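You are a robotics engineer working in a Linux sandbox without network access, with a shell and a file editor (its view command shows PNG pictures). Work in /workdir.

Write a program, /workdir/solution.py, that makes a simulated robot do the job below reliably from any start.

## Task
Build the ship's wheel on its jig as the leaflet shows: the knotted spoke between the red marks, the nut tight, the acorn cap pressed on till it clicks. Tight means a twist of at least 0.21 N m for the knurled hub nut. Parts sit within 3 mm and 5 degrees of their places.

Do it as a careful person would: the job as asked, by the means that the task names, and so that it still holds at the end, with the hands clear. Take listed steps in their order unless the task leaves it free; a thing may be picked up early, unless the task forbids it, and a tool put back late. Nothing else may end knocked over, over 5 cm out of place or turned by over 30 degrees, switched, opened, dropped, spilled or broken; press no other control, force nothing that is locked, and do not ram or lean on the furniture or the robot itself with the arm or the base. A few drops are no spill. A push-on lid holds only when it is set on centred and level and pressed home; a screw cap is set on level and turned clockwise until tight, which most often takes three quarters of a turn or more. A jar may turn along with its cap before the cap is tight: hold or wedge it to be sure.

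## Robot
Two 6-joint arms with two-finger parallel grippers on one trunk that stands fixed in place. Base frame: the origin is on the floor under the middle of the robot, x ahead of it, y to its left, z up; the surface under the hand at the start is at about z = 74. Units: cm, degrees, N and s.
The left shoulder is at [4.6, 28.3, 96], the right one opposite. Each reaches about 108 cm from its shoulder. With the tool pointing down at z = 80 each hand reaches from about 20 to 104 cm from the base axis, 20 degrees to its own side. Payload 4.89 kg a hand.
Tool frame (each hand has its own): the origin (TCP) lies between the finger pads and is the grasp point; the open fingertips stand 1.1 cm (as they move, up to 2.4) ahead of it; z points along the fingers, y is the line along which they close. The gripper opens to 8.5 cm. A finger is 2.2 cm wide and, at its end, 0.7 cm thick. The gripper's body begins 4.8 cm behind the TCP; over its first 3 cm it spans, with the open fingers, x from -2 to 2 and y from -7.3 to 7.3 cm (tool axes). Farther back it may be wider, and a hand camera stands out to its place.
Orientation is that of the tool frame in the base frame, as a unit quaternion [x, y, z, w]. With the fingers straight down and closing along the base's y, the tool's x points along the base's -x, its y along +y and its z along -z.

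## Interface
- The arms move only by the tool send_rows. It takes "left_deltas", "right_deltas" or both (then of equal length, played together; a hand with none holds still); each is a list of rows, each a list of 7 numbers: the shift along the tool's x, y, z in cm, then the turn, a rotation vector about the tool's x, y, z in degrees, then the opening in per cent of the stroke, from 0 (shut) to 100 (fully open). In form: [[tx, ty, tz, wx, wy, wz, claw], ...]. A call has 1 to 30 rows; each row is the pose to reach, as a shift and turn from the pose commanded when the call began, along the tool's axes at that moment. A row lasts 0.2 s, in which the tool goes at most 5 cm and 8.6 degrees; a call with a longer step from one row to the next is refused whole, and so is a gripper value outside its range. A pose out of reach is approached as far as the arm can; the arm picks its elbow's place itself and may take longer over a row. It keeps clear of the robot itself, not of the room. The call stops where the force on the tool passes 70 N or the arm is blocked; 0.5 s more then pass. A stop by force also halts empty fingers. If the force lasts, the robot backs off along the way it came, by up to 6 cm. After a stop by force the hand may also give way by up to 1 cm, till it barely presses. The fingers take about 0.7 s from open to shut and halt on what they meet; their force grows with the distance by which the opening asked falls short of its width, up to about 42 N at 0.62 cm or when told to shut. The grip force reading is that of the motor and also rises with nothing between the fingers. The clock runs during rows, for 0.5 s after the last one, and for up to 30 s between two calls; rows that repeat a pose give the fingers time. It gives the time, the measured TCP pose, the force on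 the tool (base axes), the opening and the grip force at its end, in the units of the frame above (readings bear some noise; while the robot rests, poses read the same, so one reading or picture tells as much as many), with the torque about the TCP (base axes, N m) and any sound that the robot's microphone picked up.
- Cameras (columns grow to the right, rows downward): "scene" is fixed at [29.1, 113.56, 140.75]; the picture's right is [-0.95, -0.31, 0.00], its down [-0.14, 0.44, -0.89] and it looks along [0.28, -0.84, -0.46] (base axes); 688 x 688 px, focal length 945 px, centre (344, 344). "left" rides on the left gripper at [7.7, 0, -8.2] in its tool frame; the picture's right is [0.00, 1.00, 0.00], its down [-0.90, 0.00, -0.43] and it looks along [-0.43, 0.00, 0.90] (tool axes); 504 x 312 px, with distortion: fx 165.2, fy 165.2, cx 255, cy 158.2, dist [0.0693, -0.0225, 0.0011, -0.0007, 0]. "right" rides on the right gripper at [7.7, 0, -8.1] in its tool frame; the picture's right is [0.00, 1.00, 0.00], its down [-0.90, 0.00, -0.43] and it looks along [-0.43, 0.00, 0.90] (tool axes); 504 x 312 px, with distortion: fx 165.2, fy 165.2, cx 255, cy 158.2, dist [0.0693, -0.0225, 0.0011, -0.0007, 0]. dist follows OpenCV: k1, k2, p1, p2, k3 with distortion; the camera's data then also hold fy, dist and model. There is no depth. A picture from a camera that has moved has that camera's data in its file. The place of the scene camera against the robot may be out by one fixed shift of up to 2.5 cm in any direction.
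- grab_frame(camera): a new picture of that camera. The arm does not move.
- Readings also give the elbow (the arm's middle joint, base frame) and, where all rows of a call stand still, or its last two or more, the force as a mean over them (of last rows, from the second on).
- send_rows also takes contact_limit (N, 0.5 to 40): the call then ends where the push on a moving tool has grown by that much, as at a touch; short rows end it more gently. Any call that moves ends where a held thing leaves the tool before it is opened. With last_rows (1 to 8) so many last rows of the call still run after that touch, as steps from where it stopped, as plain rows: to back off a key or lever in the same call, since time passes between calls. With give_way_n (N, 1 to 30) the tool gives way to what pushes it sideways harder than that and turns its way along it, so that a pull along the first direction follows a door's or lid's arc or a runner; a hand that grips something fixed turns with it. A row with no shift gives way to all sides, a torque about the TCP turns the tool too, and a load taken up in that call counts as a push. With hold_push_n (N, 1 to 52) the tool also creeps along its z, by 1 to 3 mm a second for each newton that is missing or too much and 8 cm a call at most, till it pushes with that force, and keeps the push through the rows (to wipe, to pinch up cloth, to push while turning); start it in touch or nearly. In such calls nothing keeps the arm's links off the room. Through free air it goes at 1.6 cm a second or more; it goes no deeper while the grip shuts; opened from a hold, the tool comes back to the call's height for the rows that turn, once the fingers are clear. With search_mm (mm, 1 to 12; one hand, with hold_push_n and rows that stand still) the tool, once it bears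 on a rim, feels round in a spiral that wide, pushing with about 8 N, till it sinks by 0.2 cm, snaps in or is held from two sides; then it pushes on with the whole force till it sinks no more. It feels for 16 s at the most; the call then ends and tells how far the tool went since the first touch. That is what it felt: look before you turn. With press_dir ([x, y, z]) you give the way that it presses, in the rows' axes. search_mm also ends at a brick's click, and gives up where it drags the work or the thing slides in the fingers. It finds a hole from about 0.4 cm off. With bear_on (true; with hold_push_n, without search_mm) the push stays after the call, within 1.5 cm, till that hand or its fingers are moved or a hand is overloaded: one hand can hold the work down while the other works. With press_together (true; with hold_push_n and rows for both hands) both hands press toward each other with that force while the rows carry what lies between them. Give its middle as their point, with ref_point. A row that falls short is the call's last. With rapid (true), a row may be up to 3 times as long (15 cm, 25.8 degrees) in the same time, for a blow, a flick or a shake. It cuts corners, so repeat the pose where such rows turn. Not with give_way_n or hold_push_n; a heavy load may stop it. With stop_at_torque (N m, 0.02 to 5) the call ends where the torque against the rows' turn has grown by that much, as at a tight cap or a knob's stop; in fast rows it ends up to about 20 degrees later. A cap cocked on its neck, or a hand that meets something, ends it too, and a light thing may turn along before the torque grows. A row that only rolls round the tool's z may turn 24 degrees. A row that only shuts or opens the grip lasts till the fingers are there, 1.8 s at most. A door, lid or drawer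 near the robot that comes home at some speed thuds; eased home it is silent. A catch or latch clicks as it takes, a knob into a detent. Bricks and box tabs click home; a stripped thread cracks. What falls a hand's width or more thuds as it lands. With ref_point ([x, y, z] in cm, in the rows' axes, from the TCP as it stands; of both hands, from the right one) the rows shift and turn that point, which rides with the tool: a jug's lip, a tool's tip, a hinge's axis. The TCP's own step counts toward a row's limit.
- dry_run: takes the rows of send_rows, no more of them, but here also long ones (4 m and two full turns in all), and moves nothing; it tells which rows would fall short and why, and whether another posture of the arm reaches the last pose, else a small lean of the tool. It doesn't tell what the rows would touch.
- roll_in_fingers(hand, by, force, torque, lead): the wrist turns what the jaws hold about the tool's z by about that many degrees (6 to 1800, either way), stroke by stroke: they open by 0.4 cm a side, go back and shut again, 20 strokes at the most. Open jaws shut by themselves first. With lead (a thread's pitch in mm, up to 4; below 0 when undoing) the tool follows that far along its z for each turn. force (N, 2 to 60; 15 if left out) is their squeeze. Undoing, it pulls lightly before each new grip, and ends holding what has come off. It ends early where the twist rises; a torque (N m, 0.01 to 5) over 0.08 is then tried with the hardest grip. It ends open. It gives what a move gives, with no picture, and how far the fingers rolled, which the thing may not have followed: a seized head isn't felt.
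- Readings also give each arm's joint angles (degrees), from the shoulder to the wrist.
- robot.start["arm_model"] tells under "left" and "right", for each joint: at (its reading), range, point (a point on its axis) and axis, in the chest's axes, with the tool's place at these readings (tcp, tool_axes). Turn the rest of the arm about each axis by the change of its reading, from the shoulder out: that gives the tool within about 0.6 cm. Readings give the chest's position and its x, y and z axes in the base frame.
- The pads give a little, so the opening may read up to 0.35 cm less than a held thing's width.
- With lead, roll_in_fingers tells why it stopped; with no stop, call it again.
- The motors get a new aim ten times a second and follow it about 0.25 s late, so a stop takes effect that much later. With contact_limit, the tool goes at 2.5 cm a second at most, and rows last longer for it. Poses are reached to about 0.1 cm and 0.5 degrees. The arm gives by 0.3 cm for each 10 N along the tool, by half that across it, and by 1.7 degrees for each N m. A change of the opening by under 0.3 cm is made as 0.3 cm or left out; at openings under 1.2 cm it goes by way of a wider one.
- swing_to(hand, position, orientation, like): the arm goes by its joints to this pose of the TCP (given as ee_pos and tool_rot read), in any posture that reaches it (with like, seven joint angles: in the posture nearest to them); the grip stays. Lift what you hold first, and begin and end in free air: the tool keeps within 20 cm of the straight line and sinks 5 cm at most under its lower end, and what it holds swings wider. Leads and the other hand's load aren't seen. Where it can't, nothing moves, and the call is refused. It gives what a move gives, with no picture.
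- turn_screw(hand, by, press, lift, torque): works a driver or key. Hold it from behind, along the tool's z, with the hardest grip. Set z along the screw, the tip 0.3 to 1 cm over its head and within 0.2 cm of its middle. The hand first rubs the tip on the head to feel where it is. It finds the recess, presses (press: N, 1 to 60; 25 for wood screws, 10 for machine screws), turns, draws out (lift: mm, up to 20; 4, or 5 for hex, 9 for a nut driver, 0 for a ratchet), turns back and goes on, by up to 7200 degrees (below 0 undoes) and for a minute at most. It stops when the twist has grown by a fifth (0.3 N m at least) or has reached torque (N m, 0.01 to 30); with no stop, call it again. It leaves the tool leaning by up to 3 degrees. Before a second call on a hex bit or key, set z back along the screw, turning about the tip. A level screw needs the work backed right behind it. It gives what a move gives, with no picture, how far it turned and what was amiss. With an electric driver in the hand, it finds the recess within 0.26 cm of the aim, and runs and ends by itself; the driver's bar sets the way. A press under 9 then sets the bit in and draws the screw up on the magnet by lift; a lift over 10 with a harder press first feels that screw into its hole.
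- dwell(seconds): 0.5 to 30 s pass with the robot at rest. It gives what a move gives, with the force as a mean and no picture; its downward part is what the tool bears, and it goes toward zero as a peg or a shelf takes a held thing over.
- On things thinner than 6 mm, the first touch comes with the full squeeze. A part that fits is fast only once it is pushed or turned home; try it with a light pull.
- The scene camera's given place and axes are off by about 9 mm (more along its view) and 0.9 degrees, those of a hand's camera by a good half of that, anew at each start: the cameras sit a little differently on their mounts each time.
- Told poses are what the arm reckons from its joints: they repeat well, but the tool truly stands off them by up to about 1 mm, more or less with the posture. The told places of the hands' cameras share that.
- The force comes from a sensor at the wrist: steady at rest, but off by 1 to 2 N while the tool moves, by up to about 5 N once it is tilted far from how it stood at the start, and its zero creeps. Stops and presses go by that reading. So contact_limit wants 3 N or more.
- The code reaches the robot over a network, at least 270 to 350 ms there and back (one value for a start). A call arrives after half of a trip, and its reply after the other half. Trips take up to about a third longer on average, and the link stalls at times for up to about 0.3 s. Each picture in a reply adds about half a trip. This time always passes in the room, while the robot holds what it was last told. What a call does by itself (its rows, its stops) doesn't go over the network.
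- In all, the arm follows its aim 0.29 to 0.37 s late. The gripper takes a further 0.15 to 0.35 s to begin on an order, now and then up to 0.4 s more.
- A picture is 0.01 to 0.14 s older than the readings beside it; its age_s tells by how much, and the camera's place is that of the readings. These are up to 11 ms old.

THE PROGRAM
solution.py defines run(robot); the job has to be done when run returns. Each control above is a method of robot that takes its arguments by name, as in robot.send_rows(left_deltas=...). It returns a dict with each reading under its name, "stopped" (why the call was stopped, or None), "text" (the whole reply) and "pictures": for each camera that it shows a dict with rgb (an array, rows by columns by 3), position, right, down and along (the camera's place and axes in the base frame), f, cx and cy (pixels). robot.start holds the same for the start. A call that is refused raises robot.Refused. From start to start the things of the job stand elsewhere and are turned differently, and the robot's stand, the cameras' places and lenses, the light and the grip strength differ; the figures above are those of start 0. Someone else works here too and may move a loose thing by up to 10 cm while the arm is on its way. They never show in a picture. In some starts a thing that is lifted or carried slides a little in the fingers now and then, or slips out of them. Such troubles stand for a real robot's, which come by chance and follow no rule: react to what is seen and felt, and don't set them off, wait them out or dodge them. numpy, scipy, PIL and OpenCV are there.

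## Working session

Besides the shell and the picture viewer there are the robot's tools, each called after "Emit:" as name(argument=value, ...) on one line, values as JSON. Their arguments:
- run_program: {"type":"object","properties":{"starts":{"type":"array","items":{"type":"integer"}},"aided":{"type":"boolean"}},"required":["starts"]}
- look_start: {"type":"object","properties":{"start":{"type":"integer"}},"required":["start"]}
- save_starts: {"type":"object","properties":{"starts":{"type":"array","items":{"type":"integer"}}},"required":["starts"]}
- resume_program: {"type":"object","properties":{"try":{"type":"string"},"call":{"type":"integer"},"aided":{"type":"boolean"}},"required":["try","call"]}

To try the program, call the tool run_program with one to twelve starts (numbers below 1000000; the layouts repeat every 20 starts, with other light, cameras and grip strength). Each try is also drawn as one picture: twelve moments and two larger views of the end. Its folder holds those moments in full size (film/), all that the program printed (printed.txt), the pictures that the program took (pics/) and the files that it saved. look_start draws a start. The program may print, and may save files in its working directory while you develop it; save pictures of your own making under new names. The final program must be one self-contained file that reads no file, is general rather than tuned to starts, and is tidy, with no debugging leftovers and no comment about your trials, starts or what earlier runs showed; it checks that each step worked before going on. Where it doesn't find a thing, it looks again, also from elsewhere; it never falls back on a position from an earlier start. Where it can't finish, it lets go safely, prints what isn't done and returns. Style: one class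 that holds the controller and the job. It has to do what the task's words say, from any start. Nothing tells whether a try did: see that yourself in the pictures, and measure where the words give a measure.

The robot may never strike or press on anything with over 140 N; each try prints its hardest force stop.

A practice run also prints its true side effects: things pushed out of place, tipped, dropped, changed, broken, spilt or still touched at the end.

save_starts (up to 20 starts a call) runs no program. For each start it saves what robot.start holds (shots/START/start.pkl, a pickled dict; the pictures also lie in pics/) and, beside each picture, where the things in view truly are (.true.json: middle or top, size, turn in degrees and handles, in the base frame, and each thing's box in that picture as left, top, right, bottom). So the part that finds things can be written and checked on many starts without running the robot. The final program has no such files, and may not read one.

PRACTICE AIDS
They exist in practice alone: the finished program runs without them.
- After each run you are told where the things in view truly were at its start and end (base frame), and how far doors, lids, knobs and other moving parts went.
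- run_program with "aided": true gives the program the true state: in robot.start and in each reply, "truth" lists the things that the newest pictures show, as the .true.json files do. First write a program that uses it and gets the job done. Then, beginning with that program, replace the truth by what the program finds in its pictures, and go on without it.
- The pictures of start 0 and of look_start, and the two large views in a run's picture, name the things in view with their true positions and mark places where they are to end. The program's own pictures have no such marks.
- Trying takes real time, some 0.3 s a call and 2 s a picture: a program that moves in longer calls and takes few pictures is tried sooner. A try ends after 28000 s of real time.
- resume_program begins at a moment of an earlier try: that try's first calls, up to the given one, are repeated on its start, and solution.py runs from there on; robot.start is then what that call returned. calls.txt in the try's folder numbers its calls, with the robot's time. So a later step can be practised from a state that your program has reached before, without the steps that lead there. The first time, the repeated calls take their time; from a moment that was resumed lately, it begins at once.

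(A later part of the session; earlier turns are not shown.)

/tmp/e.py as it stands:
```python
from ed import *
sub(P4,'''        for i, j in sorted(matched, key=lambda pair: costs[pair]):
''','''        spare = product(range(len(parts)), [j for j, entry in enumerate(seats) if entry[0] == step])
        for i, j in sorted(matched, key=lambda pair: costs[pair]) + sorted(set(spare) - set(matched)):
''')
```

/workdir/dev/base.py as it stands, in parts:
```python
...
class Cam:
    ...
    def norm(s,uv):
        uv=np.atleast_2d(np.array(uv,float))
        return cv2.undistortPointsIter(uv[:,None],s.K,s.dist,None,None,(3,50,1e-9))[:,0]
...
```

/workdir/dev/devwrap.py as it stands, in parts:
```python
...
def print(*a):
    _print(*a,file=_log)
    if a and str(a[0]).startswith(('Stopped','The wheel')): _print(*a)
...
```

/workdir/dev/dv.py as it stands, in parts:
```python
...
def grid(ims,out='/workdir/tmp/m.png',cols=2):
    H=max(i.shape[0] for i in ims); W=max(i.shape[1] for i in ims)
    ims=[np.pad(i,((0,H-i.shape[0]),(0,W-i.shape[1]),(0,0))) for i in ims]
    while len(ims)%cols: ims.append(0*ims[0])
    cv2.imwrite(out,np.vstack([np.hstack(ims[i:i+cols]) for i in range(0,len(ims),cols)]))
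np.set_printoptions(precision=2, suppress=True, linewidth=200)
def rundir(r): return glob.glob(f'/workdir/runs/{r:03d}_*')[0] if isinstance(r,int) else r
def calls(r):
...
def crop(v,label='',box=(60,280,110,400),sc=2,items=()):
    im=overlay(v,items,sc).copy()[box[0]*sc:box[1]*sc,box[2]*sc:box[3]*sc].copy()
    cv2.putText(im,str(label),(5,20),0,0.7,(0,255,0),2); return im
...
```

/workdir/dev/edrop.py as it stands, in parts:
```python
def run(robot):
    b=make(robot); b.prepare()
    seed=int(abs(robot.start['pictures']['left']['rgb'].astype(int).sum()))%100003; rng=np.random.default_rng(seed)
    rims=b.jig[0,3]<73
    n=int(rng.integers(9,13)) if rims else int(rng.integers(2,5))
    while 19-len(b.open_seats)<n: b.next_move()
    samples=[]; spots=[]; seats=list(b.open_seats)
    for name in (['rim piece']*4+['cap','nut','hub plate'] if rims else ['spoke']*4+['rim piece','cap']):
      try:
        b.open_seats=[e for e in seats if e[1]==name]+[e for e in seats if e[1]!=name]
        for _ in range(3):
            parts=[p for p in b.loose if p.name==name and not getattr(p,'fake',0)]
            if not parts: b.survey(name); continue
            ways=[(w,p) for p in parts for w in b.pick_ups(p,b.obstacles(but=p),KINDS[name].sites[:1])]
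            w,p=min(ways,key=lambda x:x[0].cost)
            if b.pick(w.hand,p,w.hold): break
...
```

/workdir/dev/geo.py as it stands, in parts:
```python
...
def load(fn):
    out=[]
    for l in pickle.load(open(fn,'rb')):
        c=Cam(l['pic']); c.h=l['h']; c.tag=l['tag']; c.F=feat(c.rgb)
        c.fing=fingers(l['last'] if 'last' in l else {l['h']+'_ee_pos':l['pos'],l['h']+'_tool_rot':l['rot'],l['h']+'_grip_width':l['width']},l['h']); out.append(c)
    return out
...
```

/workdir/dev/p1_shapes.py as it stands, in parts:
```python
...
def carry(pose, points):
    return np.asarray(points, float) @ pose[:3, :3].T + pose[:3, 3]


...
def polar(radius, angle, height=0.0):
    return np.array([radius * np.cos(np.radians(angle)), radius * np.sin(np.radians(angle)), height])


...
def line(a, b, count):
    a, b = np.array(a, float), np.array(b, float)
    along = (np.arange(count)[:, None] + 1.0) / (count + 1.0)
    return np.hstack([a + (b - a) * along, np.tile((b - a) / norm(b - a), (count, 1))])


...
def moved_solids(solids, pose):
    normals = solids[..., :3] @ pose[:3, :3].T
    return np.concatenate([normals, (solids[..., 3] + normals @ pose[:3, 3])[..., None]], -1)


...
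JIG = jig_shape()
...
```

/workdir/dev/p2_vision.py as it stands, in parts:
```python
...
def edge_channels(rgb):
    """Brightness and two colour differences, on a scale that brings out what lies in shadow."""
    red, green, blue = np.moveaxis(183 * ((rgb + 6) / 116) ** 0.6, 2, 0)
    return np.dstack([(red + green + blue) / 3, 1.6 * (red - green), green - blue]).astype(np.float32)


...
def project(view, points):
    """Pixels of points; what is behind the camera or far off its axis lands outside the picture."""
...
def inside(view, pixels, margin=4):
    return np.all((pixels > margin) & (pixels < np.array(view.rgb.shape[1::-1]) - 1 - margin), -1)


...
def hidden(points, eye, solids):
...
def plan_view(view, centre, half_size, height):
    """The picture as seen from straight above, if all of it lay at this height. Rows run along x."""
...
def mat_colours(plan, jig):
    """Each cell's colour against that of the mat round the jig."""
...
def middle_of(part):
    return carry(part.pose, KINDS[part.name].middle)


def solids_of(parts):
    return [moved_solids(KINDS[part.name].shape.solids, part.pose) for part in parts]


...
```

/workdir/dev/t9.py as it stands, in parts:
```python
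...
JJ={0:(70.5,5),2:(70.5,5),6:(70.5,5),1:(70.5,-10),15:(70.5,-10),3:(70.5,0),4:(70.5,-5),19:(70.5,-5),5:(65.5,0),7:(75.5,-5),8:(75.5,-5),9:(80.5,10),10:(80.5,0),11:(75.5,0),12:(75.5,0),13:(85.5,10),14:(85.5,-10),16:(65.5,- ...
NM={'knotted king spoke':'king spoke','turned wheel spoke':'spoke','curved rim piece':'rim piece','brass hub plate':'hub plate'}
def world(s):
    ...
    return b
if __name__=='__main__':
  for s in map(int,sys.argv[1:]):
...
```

Emit:
run_program(starts=[3000,3001,3004,3005,3007,3009,3011,3018], aided=true)

```text
start 3000: the program ran to its end; ended at 810 s after 370 calls; force stops 0; side effects: none; picture: runs/017_start3000/film.png
truly, at the start (base frame, cm): knotted king spoke middle [58.0, -25.0, 76.1], turned -90.0 degrees; turned wheel spoke middle [55.8, 35.2, 76.1], turned 90.0 degrees; turned wheel spoke middle [60.7, 35.0, 76.1], turned 90.0 degrees; turned wheel spoke middle [65.6, 35.4, 76.1], turned 90.0 degrees; turned wheel spoke middle [70.5, 35.2, 76.1], turned 90.0 degrees; turned wheel spoke middle [75.4, 35.0, 76.1], turned 90.0 degrees; turned wheel spoke middle [80.3, 35.4, 76.1], turned 90.0 degrees; turned wheel spoke middle [85.2, 35.2, 76.1], turned 90.0 degrees; curved rim piece middle [83.7, -16.5, 76.3], turned 0.0 degrees; curved rim piece middle [83.7, -28.5, 76.3], turned 0.0 degrees; curved rim piece middle [77.5, -16.5, 76.3], turned 0.0 degrees; curved rim piece middle [77.5, -28.5, 76.3], turned 0.0 degrees; curved rim piece middle [71.3, -16.5, 76.3], turned 0.0 degrees; curved rim piece middle [71.3, -28.5, 76.3], turned 0.0 degrees; curved rim piece middle [65.1, -16.5, 76.3], turned 0.0 degrees; curved rim piece middle [65.1, -28.5, 76.3], turned 0.0 degrees
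truly, at the end (base frame, cm): knotted king spoke middle [80.5, 5.0, 78.3], turned 0.0 degrees; turned wheel spoke middle [77.5, -2.0, 78.3], turned -45.0 degrees; turned wheel spoke middle [70.5, -4.9, 78.3], turned -90.0 degrees; turned wheel spoke middle [63.5, -2.0, 78.3], turned -135.0 degrees; turned wheel spoke middle [63.5, 12.0, 78.3], turned 135.0 degrees; turned wheel spoke middle [77.5, 12.0, 78.3], turned 45.0 degrees; turned wheel spoke middle [60.7, 5.0, 78.3], turned -180.0 degrees; turned wheel spoke middle [70.5, 14.9, 78.3], turned 90.0 degrees; curved rim piece middle [74.4, -4.5, 78.5], turned -68.0 degrees; curved rim piece middle [58.3, -17.4, 76.4], turned 7.0 degrees; curved rim piece middle [77.5, -16.5, 76.3], turned 0.0 degrees; curved rim piece middle [66.6, 14.5, 78.5], turned 112.0 degrees; curved rim piece middle [79.4, -6.6, 78.8], turned -47.0 degrees; curved rim piece middle [81.5, -14.8, 76.7], turned -62.0 degrees; curved rim piece middle [70.2, 13.0, 80.6], turned -10.0 degrees; curved rim piece middle [61.0, 1.0, 78.5], turned -158.0 degrees
Stopped: dropped 5

start 3001: the program ran to its end; ended at 820 s after 417 calls; force stops 0; side effects: none; picture: runs/017_start3001/film.png
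truly, at the start (base frame, cm): knotted king spoke middle [58.0, -40.0, 76.1], turned -90.0 degrees; turned wheel spoke middle [55.8, 20.2, 76.1], turned 90.0 degrees; turned wheel spoke middle [60.7, 20.0, 76.1], turned 90.0 degrees; turned wheel spoke middle [65.6, 20.4, 76.1], turned 90.0 degrees; turned wheel spoke middle [70.5, 20.2, 76.1], turned 90.0 degrees; turned wheel spoke middle [75.4, 20.0, 76.1], turned 90.0 degrees; turned wheel spoke middle [80.3, 20.4, 76.1], turned 90.0 degrees; turned wheel spoke middle [85.2, 20.2, 76.1], turned 90.0 degrees; curved rim piece middle [83.7, -31.5, 76.3], turned 0.0 degrees; curved rim piece middle [83.7, -43.5, 76.3], turned 0.0 degrees; curved rim piece middle [77.5, -31.5, 76.3], turned 0.0 degrees; curved rim piece middle [77.5, -43.5, 76.3], turned 0.0 degrees; curved rim piece middle [71.3, -31.5, 76.3], turned 0.0 degrees; curved rim piece middle [71.3, -43.5, 76.3], turned 0.0 degrees; curved rim piece middle [65.1, -31.5, 76.3], turned 0.0 degrees; curved rim piece middle [65.1, -43.5, 76.3], turned 0.0 degrees
truly, at the end (base frame, cm): knotted king spoke middle [80.5, -10.0, 78.3], turned 0.0 degrees; turned wheel spoke middle [77.5, -3.0, 78.3], turned 45.0 degrees; turned wheel spoke middle [70.5, -19.9, 78.3], turned -90.0 degrees; turned wheel spoke middle [63.5, -17.0, 78.3], turned -135.0 degrees; turned wheel spoke middle [63.5, -3.0, 78.3], turned 135.0 degrees; turned wheel spoke middle [70.5, -0.1, 78.3], turned 90.0 degrees; turned wheel spoke middle [77.5, -17.0, 78.3], turned -45.0 degrees; turned wheel spoke middle [60.6, -10.0, 78.3], turned -180.0 degrees; curved rim piece middle [74.5, -19.6, 78.5], turned -67.0 degrees; curved rim piece middle [65.2, 4.8, 77.1], turned 136.0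 degrees; curved rim piece middle [79.1, -33.4, 76.3], turned -29.0 degrees; curved rim piece middle [66.5, -0.5, 78.5], turned 113.0 degrees; curved rim piece middle [60.9, -14.0, 78.5], turned -157.0 degrees; curved rim piece middle [80.0, -6.1, 78.5], turned 23.0 degrees; curved rim piece middle [77.7, -8.8, 80.4], turned -26.0 degrees; curved rim piece middle [64.4, -24.0, 77.4], turned 58.0 degrees
Stopped: dropped 7

start 3004: the program ran to its end; ended at 739 s after 368 calls; force stops 0; side effects: none; picture: runs/017_start3004/film.png
truly, at the start (base frame, cm): knotted king spoke middle [58.0, -35.0, 76.1], turned -90.0 degrees; turned wheel spoke middle [55.8, 25.2, 76.1], turned 90.0 degrees; turned wheel spoke middle [60.7, 25.0, 76.1], turned 90.0 degrees; turned wheel spoke middle [65.6, 25.4, 76.1], turned 90.0 degrees; turned wheel spoke middle [70.5, 25.2, 76.1], turned 90.0 degrees; turned wheel spoke middle [75.4, 25.0, 76.1], turned 90.0 degrees; turned wheel spoke middle [80.3, 25.4, 76.1], turned 90.0 degrees; turned wheel spoke middle [85.2, 25.2, 76.1], turned 90.0 degrees; curved rim piece middle [83.7, -26.5, 76.3], turned 0.0 degrees; curved rim piece middle [83.7, -38.5, 76.3], turned 0.0 degrees; curved rim piece middle [77.5, -26.5, 76.3], turned 0.0 degrees; curved rim piece middle [77.5, -38.5, 76.3], turned 0.0 degrees; curved rim piece middle [71.3, -26.5, 76.3], turned 0.0 degrees; curved rim piece middle [71.3, -38.5, 76.3], turned 0.0 degrees; curved rim piece middle [65.1, -26.5, 76.3], turned 0.0 degrees; curved rim piece middle [64.5, -39.4, 76.3], turned -31.0 degrees
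truly, at the end (base frame, cm): knotted king spoke middle [80.5, -5.0, 78.3], turned 0.0 degrees; turned wheel spoke middle [77.5, -12.0, 78.3], turned -45.0 degrees; turned wheel spoke middle [77.5, 2.0, 78.3], turned 45.0 degrees; turned wheel spoke middle [70.5, 4.9, 78.3], turned 90.0 degrees; turned wheel spoke middle [63.5, -12.0, 78.3], turned -135.0 degrees; turned wheel spoke middle [60.7, -5.0, 78.3], turned 180.0 degrees; turned wheel spoke middle [63.5, 2.0, 78.3], turned 135.0 degrees; turned wheel spoke middle [70.5, -14.9, 78.3], turned -90.0 degrees; curved rim piece middle [83.9, -26.7, 76.3], turned -2.0 degrees; curved rim piece middle [66.5, 4.5, 78.5], turned 113.0 degrees; curved rim piece middle [77.5, -26.5, 76.3], turned 0.0 degrees; curved rim piece middle [66.2, -29.1, 76.7], turned 73.0 degrees; curved rim piece middle [82.2, -18.3, 76.7], turned -61.0 degrees; curved rim piece middle [83.4, 0.2, 78.1], turned -137.0 degrees; curved rim piece middle [74.5, -14.5, 78.5], turned -67.0 degrees; curved rim piece middle [75.2, -7.8, 80.2], turned -74.0 degrees
Stopped: dropped 7

start 3005: the program ran to its end; ended at 650 s after 341 calls; force stops 0; side effects: none; picture: runs/017_start3005/film.png
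truly, at the start (base frame, cm): knotted king spoke middle [53.0, -30.0, 76.1], turned -90.0 degrees; turned wheel spoke middle [50.8, 30.2, 76.1], turned 90.0 degrees; turned wheel spoke middle [55.7, 30.0, 76.1], turned 90.0 degrees; turned wheel spoke middle [60.6, 30.4, 76.1], turned 90.0 degrees; turned wheel spoke middle [65.5, 30.2, 76.1], turned 90.0 degrees; turned wheel spoke middle [70.4, 30.0, 76.1], turned 90.0 degrees; turned wheel spoke middle [75.3, 30.4, 76.1], turned 90.0 degrees; turned wheel spoke middle [80.2, 30.2, 76.1], turned 90.0 degrees; curved rim piece middle [78.7, -21.5, 76.3], turned 0.0 degrees; curved rim piece middle [78.7, -33.5, 76.3], turned 0.0 degrees; curved rim piece middle [72.5, -21.5, 76.3], turned 0.0 degrees; curved rim piece middle [72.5, -33.5, 76.3], turned 0.0 degrees; curved rim piece middle [66.3, -21.5, 76.3], turned 0.0 degrees; curved rim piece middle [66.3, -33.5, 76.3], turned 0.0 degrees; curved rim piece middle [60.1, -21.5, 76.3], turned 0.0 degrees; curved rim piece middle [58.2, -32.1, 76.3], turned 9.0 degrees
truly, at the end (base frame, cm): knotted king spoke middle [75.4, 0.0, 78.3], turned 0.0 degrees; turned wheel spoke middle [58.5, 7.1, 78.3], turned 135.0 degrees; turned wheel spoke middle [65.5, 10.0, 78.3], turned 90.0 degrees; turned wheel spoke middle [55.5, 0.1, 78.3], turned -180.0 degrees; turned wheel spoke middle [65.4, -9.9, 78.3], turned -90.0 degrees; turned wheel spoke middle [72.4, -7.0, 78.3], turned -45.0 degrees; turned wheel spoke middle [58.4, -6.9, 78.3], turned -135.0 degrees; turned wheel spoke middle [72.4, 7.0, 78.3], turned 45.0 degrees; curved rim piece middle [78.7, -21.5, 76.3], turned 0.0 degrees; curved rim piece middle [78.7, -33.5, 76.3], turned 0.0 degrees; curved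 rim piece middle [72.5, -21.5, 76.3], turned 0.0 degrees; curved rim piece middle [77.7, -6.6, 77.9], turned -62.0 degrees; curved rim piece middle [72.0, -16.2, 77.8], turned -5.0 degrees; curved rim piece middle [73.2, 1.3, 79.9], turned 15.0 degrees; curved rim piece middle [59.5, -9.1, 79.1], turned 5.0 degrees; curved rim piece middle [61.5, 9.6, 78.5], turned 112.0 degrees
Stopped: dropped 7

start 3007: the program ran to its end; ended at 432 s after 218 calls; force stops 0; side effects: none; picture: runs/017_start3007/film.png
truly, at the start (base frame, cm): knotted king spoke middle [63.0, -35.0, 76.1], turned -90.0 degrees; turned wheel spoke middle [60.8, 25.2, 76.1], turned 90.0 degrees; turned wheel spoke middle [65.7, 25.0, 76.1], turned 90.0 degrees; turned wheel spoke middle [70.6, 25.4, 76.1], turned 90.0 degrees; turned wheel spoke middle [75.5, 25.2, 76.1], turned 90.0 degrees; turned wheel spoke middle [80.4, 25.0, 76.1], turned 90.0 degrees; turned wheel spoke middle [85.3, 25.4, 76.1], turned 90.0 degrees; turned wheel spoke middle [90.2, 25.2, 76.1], turned 90.0 degrees; curved rim piece middle [88.7, -26.5, 76.3], turned 0.0 degrees; curved rim piece middle [88.7, -38.5, 76.3], turned 0.0 degrees; curved rim piece middle [82.5, -26.5, 76.3], turned 0.0 degrees; curved rim piece middle [82.5, -38.5, 76.3], turned 0.0 degrees; curved rim piece middle [76.3, -26.5, 76.3], turned 0.0 degrees; curved rim piece middle [76.3, -38.5, 76.3], turned 0.0 degrees; curved rim piece middle [68.2, -25.9, 76.3], turned -14.0 degrees; curved rim piece middle [70.1, -38.5, 76.3], turned 0.0 degrees
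truly, at the end (base frame, cm): knotted king spoke middle [85.5, -5.0, 78.3], turned 0.0 degrees; turned wheel spoke middle [65.7, -4.9, 78.3], turned 180.0 degrees; turned wheel spoke middle [69.8, -13.0, 77.6], turned 107.0 degrees; turned wheel spoke middle [75.6, 4.9, 78.3], turned 89.0 degrees; turned wheel spoke middle [79.4, 21.3, 77.7], turned 55.0 degrees; turned wheel spoke middle [80.4, 25.0, 76.1], turned 90.0 degrees; turned wheel spoke middle [85.3, 25.4, 76.1], turned 90.0 degrees; turned wheel spoke middle [80.6, 3.5, 77.6], turned 96.0 degrees; curved rim piece middle [88.8, -26.5, 76.3], turned 0.0 degrees; curved rim piece middle [88.7, -38.5, 76.3], turned 0.0 degrees; curved rim piece middle [82.6, -26.5, 76.3], turned 2.0 degrees; curved rim piece middle [82.5, -38.5, 76.3], turned 0.0 degrees; curved rim piece middle [76.3, -26.5, 76.3], turned 0.0 degrees; curved rim piece middle [76.3, -38.5, 76.3], turned 1.0 degrees; curved rim piece middle [78.9, -31.5, 77.0], turned -27.0 degrees; curved rim piece middle [70.1, -38.5, 76.3], turned 0.0 degrees
Stopped: dropped 5

start 3009: the program ran to its end; ended at 360 s after 189 calls; force stops 0; side effects: none; picture: runs/017_start3009/film.png
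truly, at the start (base frame, cm): knotted king spoke middle [68.0, -20.0, 76.1], turned -90.0 degrees; turned wheel spoke middle [65.8, 40.2, 76.1], turned 90.0 degrees; turned wheel spoke middle [70.7, 40.0, 76.1], turned 90.0 degrees; turned wheel spoke middle [75.6, 40.4, 76.1], turned 90.0 degrees; turned wheel spoke middle [80.5, 40.2, 76.1], turned 90.0 degrees; turned wheel spoke middle [85.4, 40.0, 76.1], turned 90.0 degrees; turned wheel spoke middle [90.3, 40.4, 76.1], turned 90.0 degrees; turned wheel spoke middle [95.2, 40.2, 76.1], turned 90.0 degrees; curved rim piece middle [93.7, -11.5, 76.3], turned 0.0 degrees; curved rim piece middle [93.7, -23.5, 76.3], turned 0.0 degrees; curved rim piece middle [87.5, -11.5, 76.3], turned 0.0 degrees; curved rim piece middle [87.5, -23.5, 76.3], turned 0.0 degrees; curved rim piece middle [81.3, -11.5, 76.3], turned 0.0 degrees; curved rim piece middle [81.3, -23.5, 76.3], turned 0.0 degrees; curved rim piece middle [75.1, -11.5, 76.3], turned 0.0 degrees; curved rim piece middle [76.4, -23.7, 76.3], turned -3.0 degrees
truly, at the end (base frame, cm): knotted king spoke middle [90.5, 10.0, 78.3], turned 0.0 degrees; turned wheel spoke middle [80.5, 0.1, 78.3], turned -90.0 degrees; turned wheel spoke middle [91.6, 26.5, 76.8], turned 85.0 degrees; turned wheel spoke middle [81.7, 37.2, 77.6], turned 103.0 degrees; turned wheel spoke middle [80.5, 40.2, 76.1], turned 90.0 degrees; turned wheel spoke middle [85.4, 40.0, 76.1], turned 90.0 degrees; turned wheel spoke middle [73.1, 5.8, 77.9], turned 70.0 degrees; turned wheel spoke middle [86.8, 1.7, 78.6], turned 134.0 degrees; curved rim piece middle [93.7, -11.5, 76.3], turned 0.0 degrees; curved rim piece middle [93.7, -23.5, 76.3], turned 0.0 degrees; curved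 rim piece middle [87.5, -11.5, 76.3], turned 0.0 degrees; curved rim piece middle [87.5, -23.5, 76.3], turned 0.0 degrees; curved rim piece middle [81.3, -11.5, 76.3], turned 0.0 degrees; curved rim piece middle [81.3, -23.5, 76.3], turned 0.0 degrees; curved rim piece middle [73.8, -12.8, 76.7], turned 103.0 degrees; curved rim piece middle [76.4, -23.7, 76.3], turned -3.0 degrees
Stopped: dropped 5

start 3011: the program ran to its end; ended at 392 s after 205 calls; force stops 0; side effects: none; picture: runs/017_start3011/film.png
truly, at the start (base frame, cm): knotted king spoke middle [63.0, -30.0, 76.1], turned -90.0 degrees; turned wheel spoke middle [60.8, 30.2, 76.1], turned 90.0 degrees; turned wheel spoke middle [65.7, 30.0, 76.1], turned 90.0 degrees; turned wheel spoke middle [70.6, 30.4, 76.1], turned 90.0 degrees; turned wheel spoke middle [75.5, 30.2, 76.1], turned 90.0 degrees; turned wheel spoke middle [80.4, 30.0, 76.1], turned 90.0 degrees; turned wheel spoke middle [85.3, 30.4, 76.1], turned 90.0 degrees; turned wheel spoke middle [90.2, 30.2, 76.1], turned 90.0 degrees; curved rim piece middle [88.7, -21.5, 76.3], turned 0.0 degrees; curved rim piece middle [88.7, -33.5, 76.3], turned 0.0 degrees; curved rim piece middle [82.5, -21.5, 76.3], turned 0.0 degrees; curved rim piece middle [82.5, -33.5, 76.3], turned 0.0 degrees; curved rim piece middle [76.3, -21.5, 76.3], turned 0.0 degrees; curved rim piece middle [76.3, -33.5, 76.3], turned 0.0 degrees; curved rim piece middle [70.1, -21.5, 76.3], turned 0.0 degrees; curved rim piece middle [70.1, -33.5, 76.3], turned 0.0 degrees
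truly, at the end (base frame, cm): knotted king spoke middle [85.5, 0.0, 78.3], turned 0.0 degrees; turned wheel spoke middle [75.5, 9.9, 78.3], turned 90.0 degrees; turned wheel spoke middle [82.2, 12.1, 78.0], turned 124.0 degrees; turned wheel spoke middle [70.9, 27.0, 76.2], turned 92.0 degrees; turned wheel spoke middle [68.7, 7.4, 77.5], turned 64.0 degrees; turned wheel spoke middle [72.3, -8.5, 78.0], turned 127.0 degrees; turned wheel spoke middle [85.3, 30.4, 76.1], turned 90.0 degrees; turned wheel spoke middle [90.2, 30.2, 76.1], turned 90.0 degrees; curved rim piece middle [88.7, -21.5, 76.3], turned 0.0 degrees; curved rim piece middle [88.7, -33.5, 76.3], turned 0.0 degrees; curved rim piece middle [82.5, -21.5, 76.3], turned 0.0 degrees; curved rim piece middle [82.5, -33.5, 76.3], turned 0.0 degrees; curved rim piece middle [76.3, -21.5, 76.3], turned 0.0 degrees; curved rim piece middle [76.3, -33.5, 76.3], turned 0.0 degrees; curved rim piece middle [70.1, -21.5, 76.3], turned 0.0 degrees; curved rim piece middle [79.9, -3.0, 79.1], turned 8.0 degrees
Stopped: dropped 6

start 3018: the program ran to its end; ended at 384 s after 205 calls; force stops 0; side effects: none; picture: runs/017_start3018/film.png
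truly, at the start (base frame, cm): knotted king spoke middle [68.0, -25.0, 76.1], turned -90.0 degrees; turned wheel spoke middle [65.8, 35.2, 76.1], turned 90.0 degrees; turned wheel spoke middle [70.7, 35.0, 76.1], turned 90.0 degrees; turned wheel spoke middle [75.6, 35.4, 76.1], turned 90.0 degrees; turned wheel spoke middle [80.5, 35.2, 76.1], turned 90.0 degrees; turned wheel spoke middle [85.4, 35.0, 76.1], turned 90.0 degrees; turned wheel spoke middle [90.3, 35.4, 76.1], turned 90.0 degrees; turned wheel spoke middle [95.2, 35.2, 76.1], turned 90.0 degrees; curved rim piece middle [93.7, -16.5, 76.3], turned 0.0 degrees; curved rim piece middle [93.7, -28.5, 76.3], turned 0.0 degrees; curved rim piece middle [87.5, -16.5, 76.3], turned 0.0 degrees; curved rim piece middle [87.5, -28.5, 76.3], turned 0.0 degrees; curved rim piece middle [81.3, -16.5, 76.3], turned 0.0 degrees; curved rim piece middle [81.3, -28.5, 76.3], turned 0.0 degrees; curved rim piece middle [75.1, -16.5, 76.3], turned 0.0 degrees; curved rim piece middle [75.1, -28.5, 76.3], turned 0.0 degrees
truly, at the end (base frame, cm): knotted king spoke middle [90.4, 5.0, 78.3], turned 0.0 degrees; turned wheel spoke middle [73.9, 3.7, 77.5], turned 89.0 degrees; turned wheel spoke middle [80.5, -4.9, 78.3], turned -90.0 degrees; turned wheel spoke middle [86.7, 21.1, 76.1], turned 140.0 degrees; turned wheel spoke middle [74.8, 31.1, 76.1], turned 51.0 degrees; turned wheel spoke middle [86.9, 3.9, 79.8], turned 92.0 degrees; turned wheel spoke middle [90.3, 35.4, 76.1], turned 90.0 degrees; turned wheel spoke middle [95.2, 35.2, 76.1], turned 90.0 degrees; curved rim piece middle [93.7, -16.5, 76.3], turned 0.0 degrees; curved rim piece middle [93.7, -28.5, 76.3], turned 0.0 degrees; curved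 rim piece middle [87.5, -16.5, 76.3], turned 0.0 degrees; curved rim piece middle [87.5, -28.5, 76.3], turned 0.0 degrees; curved rim piece middle [81.3, -16.5, 76.3], turned 0.0 degrees; curved rim piece middle [81.3, -28.5, 76.3], turned 0.0 degrees; curved rim piece middle [75.1, -16.5, 76.3], turned 0.0 degrees; curved rim piece middle [86.0, -5.4, 78.8], turned -42.0 degrees
Stopped: dropped 6
```

```bash
cd /workdir/dev; PYTHONPATH=. python3 /tmp/e.py; python3 events.py '017_*'; grep -h "Error" ../runs/017_*/log.txt | sort | uniq -c; cat > drops.py <<'E'
from dv import *
NM={'knotted king spoke':'king spoke','turned wheel spoke':'spoke','curved rim piece':'rim piece','brass hub plate':'hub plate'}
def samples(pat='017_*'):
    out=[]
    for d in sorted(glob.glob('/workdir/runs/'+pat)):
        if not os.path.exists(d+'/drops.pkl'): continue
        for k,s in enumerate(pickle.load(open(d+'/drops.pkl','rb'))):
            s=SimpleNamespace(**s); s.id=f'{d[-4:]}.{k}'; s.jig,s.built,s.loose=s.known
            for v in s.views: v.rgb=v.rgb.astype(np.float32); v.channels=edge_channels(v.rgb)
            known=[middle_of(p) for p in s.built+s.loose if not hasattr(p,'fake')]
            c=[t for t in s.truth if NM.get(t['name'])==s.name and min(norm(k-t['centre']) for k in known)>.6]
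            s.true=min(c,key=lambda t:norm(s.last[:2]-t['centre'][:2])) if c else None
            out.append(s)
    return out
def around(v,p,label,items=(),r=(70,80),sc=2):
    u=project(v,np.array([p]))[0].astype(int); u=np.clip(u,(r[1],r[0]),(504-r[1],312-r[0]))
    return crop(v,label,(u[1]-r[0],u[1]+r[0],u[0]-r[1],u[0]+r[1]),sc,items)
if __name__=='__main__':
    S=samples()
    for s in S: print(s.id,s.name,s.last.round(1),s.true and (s.true['centre'],s.true.get('tilt'),'moved %.1f'%norm(s.last[:2]-s.true['centre'][:2])))
    grid([cv2.resize(around(s.views[0],np.r_[s.last[:2],77.5],s.id),None,fx=.7,fy=.7,interpolation=cv2.INTER_AREA) for s in S],cols=8)
E
rm -f ../tmp/m.png; python3 drops.py
```

```text
017_start3000 moves 0 searches 0 FAILED
017_start3001 moves 0 searches 0 FAILED
017_start3004 moves 0 searches 0 FAILED
017_start3005 moves 0 searches 0 FAILED
017_start3007 moves 0 searches 0 FAILED
017_start3009 moves 0 searches 0 FAILED
017_start3011 moves 0 searches 0 FAILED
017_start3018 moves 0 searches 0 FAILED
      2 ValueError: min() iterable argument is empty
3000.0 rim piece [70.1 13.2 83.7] ([70.2, 13.0, 80.6], 5, 'moved 0.2')
3000.1 rim piece [ 78.6 -16.6  81.5] ([81.5, -14.8, 76.7], 90, 'moved 3.4')
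3000.2 rim piece [ 58.4 -17.4  81.2] ([58.3, -17.4, 76.4], 3, 'moved 0.1')
3000.3 rim piece [80.8 -5.1 83.1] ([79.4, -6.5, 78.8], 57, 'moved 2.0')
3000.4 hub plate [62.  -3.4 82.8] None
3001.0 rim piece [ 63.  -22.6  82.9] ([64.4, -24.0, 77.4], 90, 'moved 2.0')
3001.1 rim piece [78.3 -8.4 83.5] ([77.8, -8.8, 80.4], 9, 'moved 0.6')
3001.2 rim piece [ 79.  -33.3  79.7] ([79.1, -33.4, 76.3], 0, 'moved 0.1')
3001.3 rim piece [66.8  1.5 83.5] ([63.7, 5.6, 76.5], 176, 'moved 5.1')
3001.4 cap [ 70.3 -12.6  87.1] None
3001.5 nut [ 63.4 -36.6  79.4] None
3001.6 hub plate [74.1 12.7 81.1] None
3004.0 rim piece [81.1 -0.6 83.1] ([83.4, 0.2, 78.1], 105, 'moved 2.5')
3004.1 rim piece [73.3 -6.9 87.1] ([75.3, -7.8, 80.2], 36, 'moved 2.2')
3004.2 rim piece [ 82.2 -20.1  84. ] ([82.2, -18.3, 76.7], 59, 'moved 1.8')
3004.3 rim piece [ 63.7 -27.9  79.6] ([66.2, -29.1, 76.7], 90, 'moved 2.8')
3004.4 cap [62.4  2.6 83.7] None
3004.5 nut [ 68.7 -15.1  83.7] None
3004.6 hub plate [63.  18.1 79. ] None
3005.0 rim piece [58.1 -9.7 82.9] ([59.5, -9.1, 79.1], 36, 'moved 1.5')
3005.1 rim piece [65.7  1.8 87.2] ([73.2, 1.3, 79.9], 31, 'moved 7.5')
3005.2 rim piece [ 72.3 -16.5  81.9] ([72.0, -16.2, 77.8], 40, 'moved 0.5')
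3005.3 rim piece [76.6 -6.1 83.2] ([77.7, -6.6, 77.9], 42, 'moved 1.2')
3005.4 cap [72.  22.7 79.6] None
3005.5 nut [ 58.1 -19.7  80. ] None
3005.6 hub plate [55.2 22.8 79.6] None
3007.0 spoke [ 71.7 -11.9  83.3] ([69.8, -13.0, 77.6], 90, 'moved 2.2')
3007.1 spoke [80.  21.1 80.5] ([79.4, 21.3, 77.7], 27, 'moved 0.6')
3007.2 spoke [77.7  3.7 83.4] ([80.6, 3.5, 77.6], 90, 'moved 2.9')
3007.3 rim piece [ 78.6 -31.4  82.3] ([78.9, -31.5, 77.0], 12, 'moved 0.3')
3007.4 cap [69.7 17.8 80.5] None
3009.0 spoke [91.3 26.3 82.4] ([91.6, 26.5, 76.8], 47, 'moved 0.3')
3009.1 spoke [80.5 37.3 80.2] ([81.7, 37.2, 77.6], 15, 'moved 1.2')
3009.2 spoke [73.   5.7 81.3] ([73.1, 5.8, 77.9], 7, 'moved 0.1')
3009.3 spoke [86.6  2.  82.9] ([86.8, 1.7, 78.6], 9, 'moved 0.3')
3009.4 rim piece [ 71.1 -12.9  79.3] ([73.8, -12.8, 76.7], 90, 'moved 2.7')
3011.0 spoke [82.2 12.2 81.4] ([82.2, 12.1, 78.0], 19, 'moved 0.1')
3011.1 spoke [68.7 27.2 80. ] ([70.9, 27.0, 76.2], 90, 'moved 2.3')
3011.2 spoke [69.2  7.3 83.3] ([68.7, 7.4, 77.5], 0, 'moved 0.5')
3011.3 spoke [71.8 -8.7 82.7] ([72.3, -8.5, 78.0], 11, 'moved 0.5')
3011.4 rim piece [79.8  0.  82.9] ([79.9, -3.0, 79.1], 35, 'moved 3.0')
3011.5 cap [72.7 16.7 82.9] None
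3018.0 spoke [73.3  3.7 82.1] ([73.9, 3.7, 77.5], 0, 'moved 0.6')
3018.1 spoke [84.7 18.7 81.9] ([86.7, 21.1, 76.1], 180, 'moved 3.1')
3018.2 spoke [74.3 31.1 79.3] ([74.8, 31.1, 76.1], 0, 'moved 0.5')
3018.3 spoke [88.1  5.2 83.1] ([86.7, 4.0, 79.7], 19, 'moved 1.8')
3018.4 rim piece [84.7 -4.2 86.4] ([86.0, -5.4, 78.8], 42, 'moved 1.7')
3018.5 cap [68.6 19.9 81. ] None
```

View /workdir/tmp/m.png

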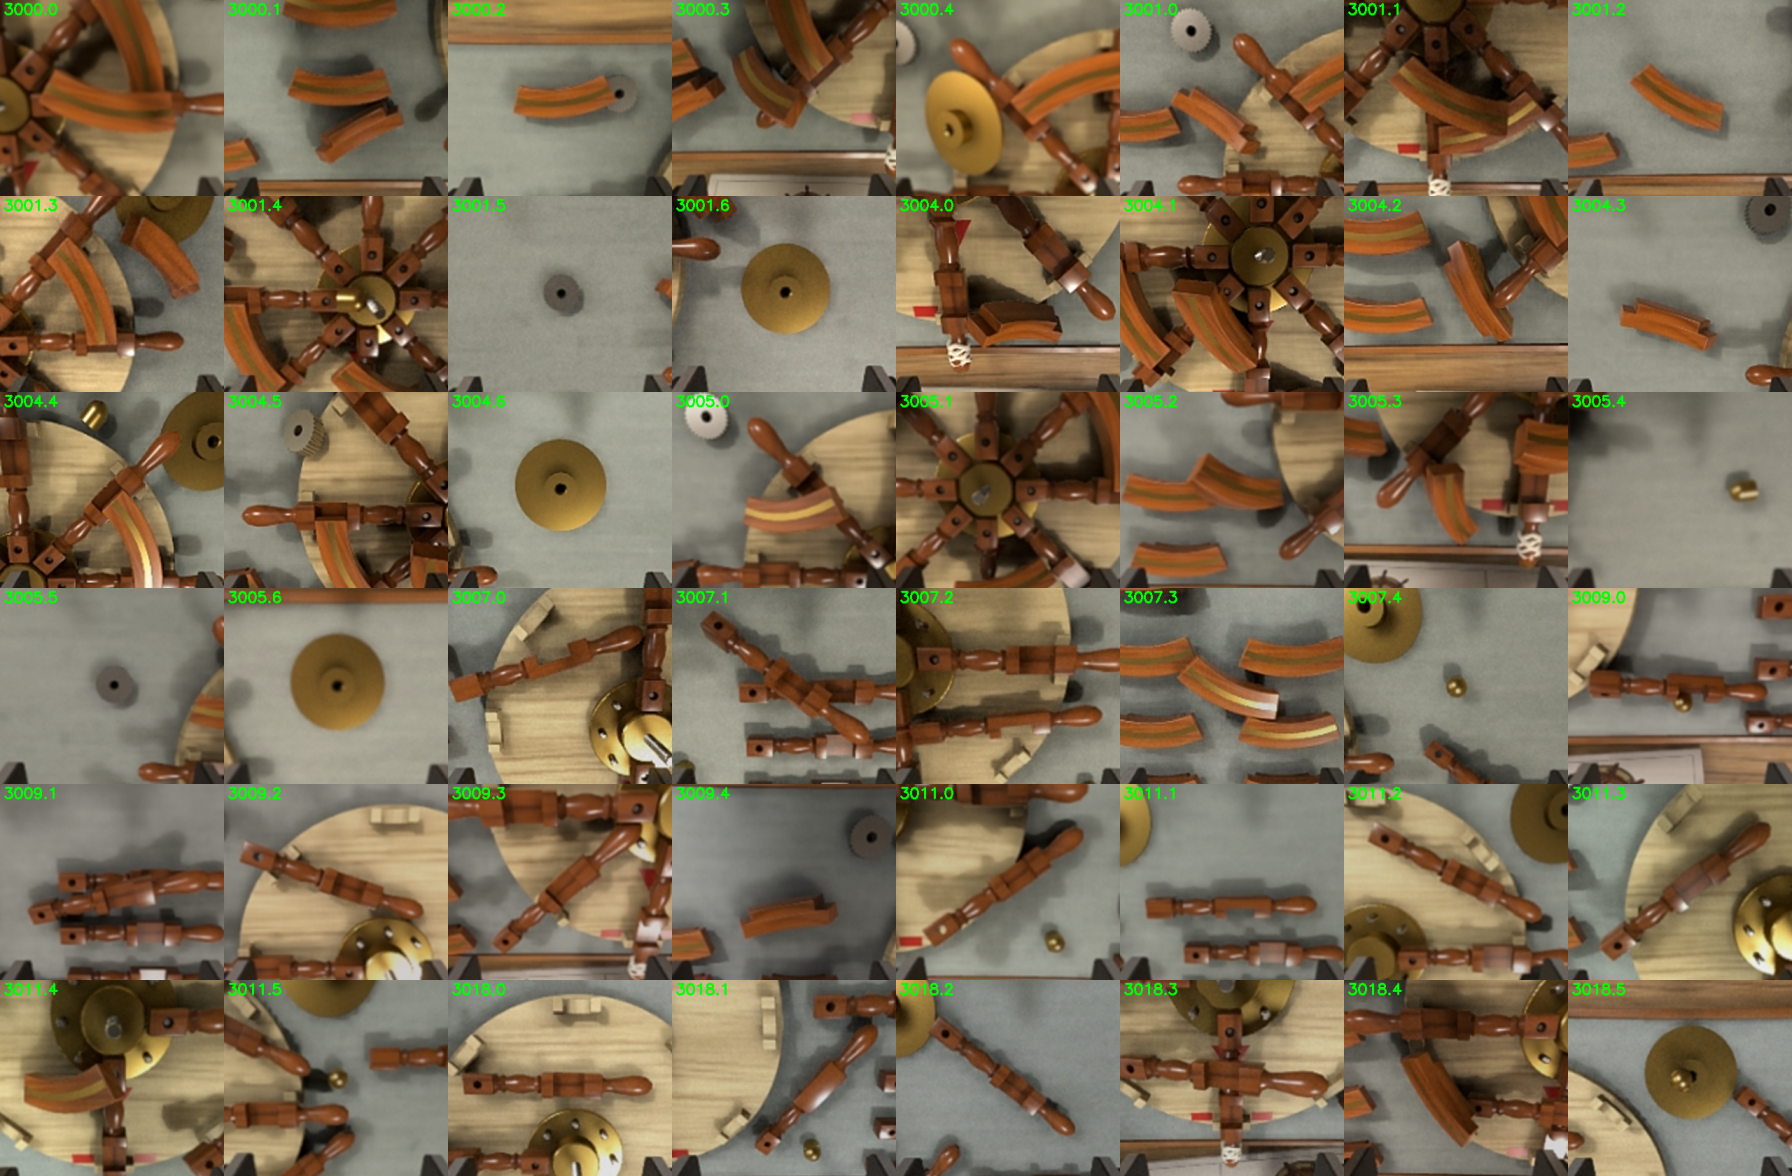

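```bash
cd /workdir/dev; cat > t24.py <<'E'
from drops import *
S=samples(); rng=np.random.default_rng(0)
im=np.full((700,1000,3),255,np.uint8); cols=dict(wood=(0,0,255),jig=(0,160,0),hub=(0,200,255),plate=(0,120,255),mat=(128,128,128),nut=(255,0,0),cap=(255,0,255))
for s in S:
    real=[p for p in s.built+s.loose if not hasattr(p,'fake')]
    if s.id[-1] not in '01': continue
    for v in s.views:
        col=np.log(cv2.GaussianBlur(v.rgb,(0,0),.6)+8); red=col[...,0]-col[...,1]; yel=col[...,1]-col[...,2]
        plan=plan_view(v,(s.jig[0,3],v.pose[1,3]),(22,28),75.2); r,y,l=mat_colours(plan,s.jig); r0=np.median(plan.red-r); y0=np.median(plan.yellow-y)
        def put(k,P,bl=True):
            if bl and len(P): P=P[~hidden(P,v.pose[:3,3],np.vstack(solids_of(real)+[moved_solids(JIG.solids,s.jig),v.fingers]))]
            u=project(v,P); u=u[inside(v,u)].round().astype(int)
            for a,b in u: cv2.circle(im,(int(200+600*(yel[b,a]-y0)),int(600-500*(red[b,a]-r0))),1,cols[k],-1)
        for p in real:
            if p.name in('spoke','rim piece'): put('wood',carry(p.pose,[(rng.uniform(3,16),rng.uniform(-.3,.3),1.2) if p.name=='spoke' else polar(rng.choice([9.8,11.3]),rng.uniform(-18,18),2.1) for _ in range(6)]),False)
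            if p.name=='hub plate': put('plate',carry(p.pose,[polar(rng.uniform(2,3.8),rng.uniform(0,360),.35) for _ in range(20)]))
            if p.name=='nut': put('nut',carry(p.pose,[polar(rng.uniform(.7,1.4),rng.uniform(0,360),1.25) for _ in range(20)]))
            if p.name=='cap': put('cap',carry(p.pose,[polar(rng.uniform(0,.6),rng.uniform(0,360),1.5) for _ in range(40)]),False)
        put('jig',carry(s.jig,[polar(rng.uniform(5,13),rng.uniform(0,360),.05) for _ in range(60)]))
        put('mat',carry(s.jig,[polar(rng.uniform(14.5,17),rng.uniform(0,360),-1.35) for _ in range(30)]))
cv2.line(im,(200,0),(200,700),(0,0,0)); cv2.line(im,(0,600),(1000,600),(0,0,0)); cv2.line(im,(500,590),(500,610),(0,0,0));cv2.line(im,(190,350),(210,350),(0,0,0))
cv2.imwrite('/workdir/tmp/m.png',im)
E
rm -f ../tmp/m.png; python3 t24.py
```

```text
(no output)
```

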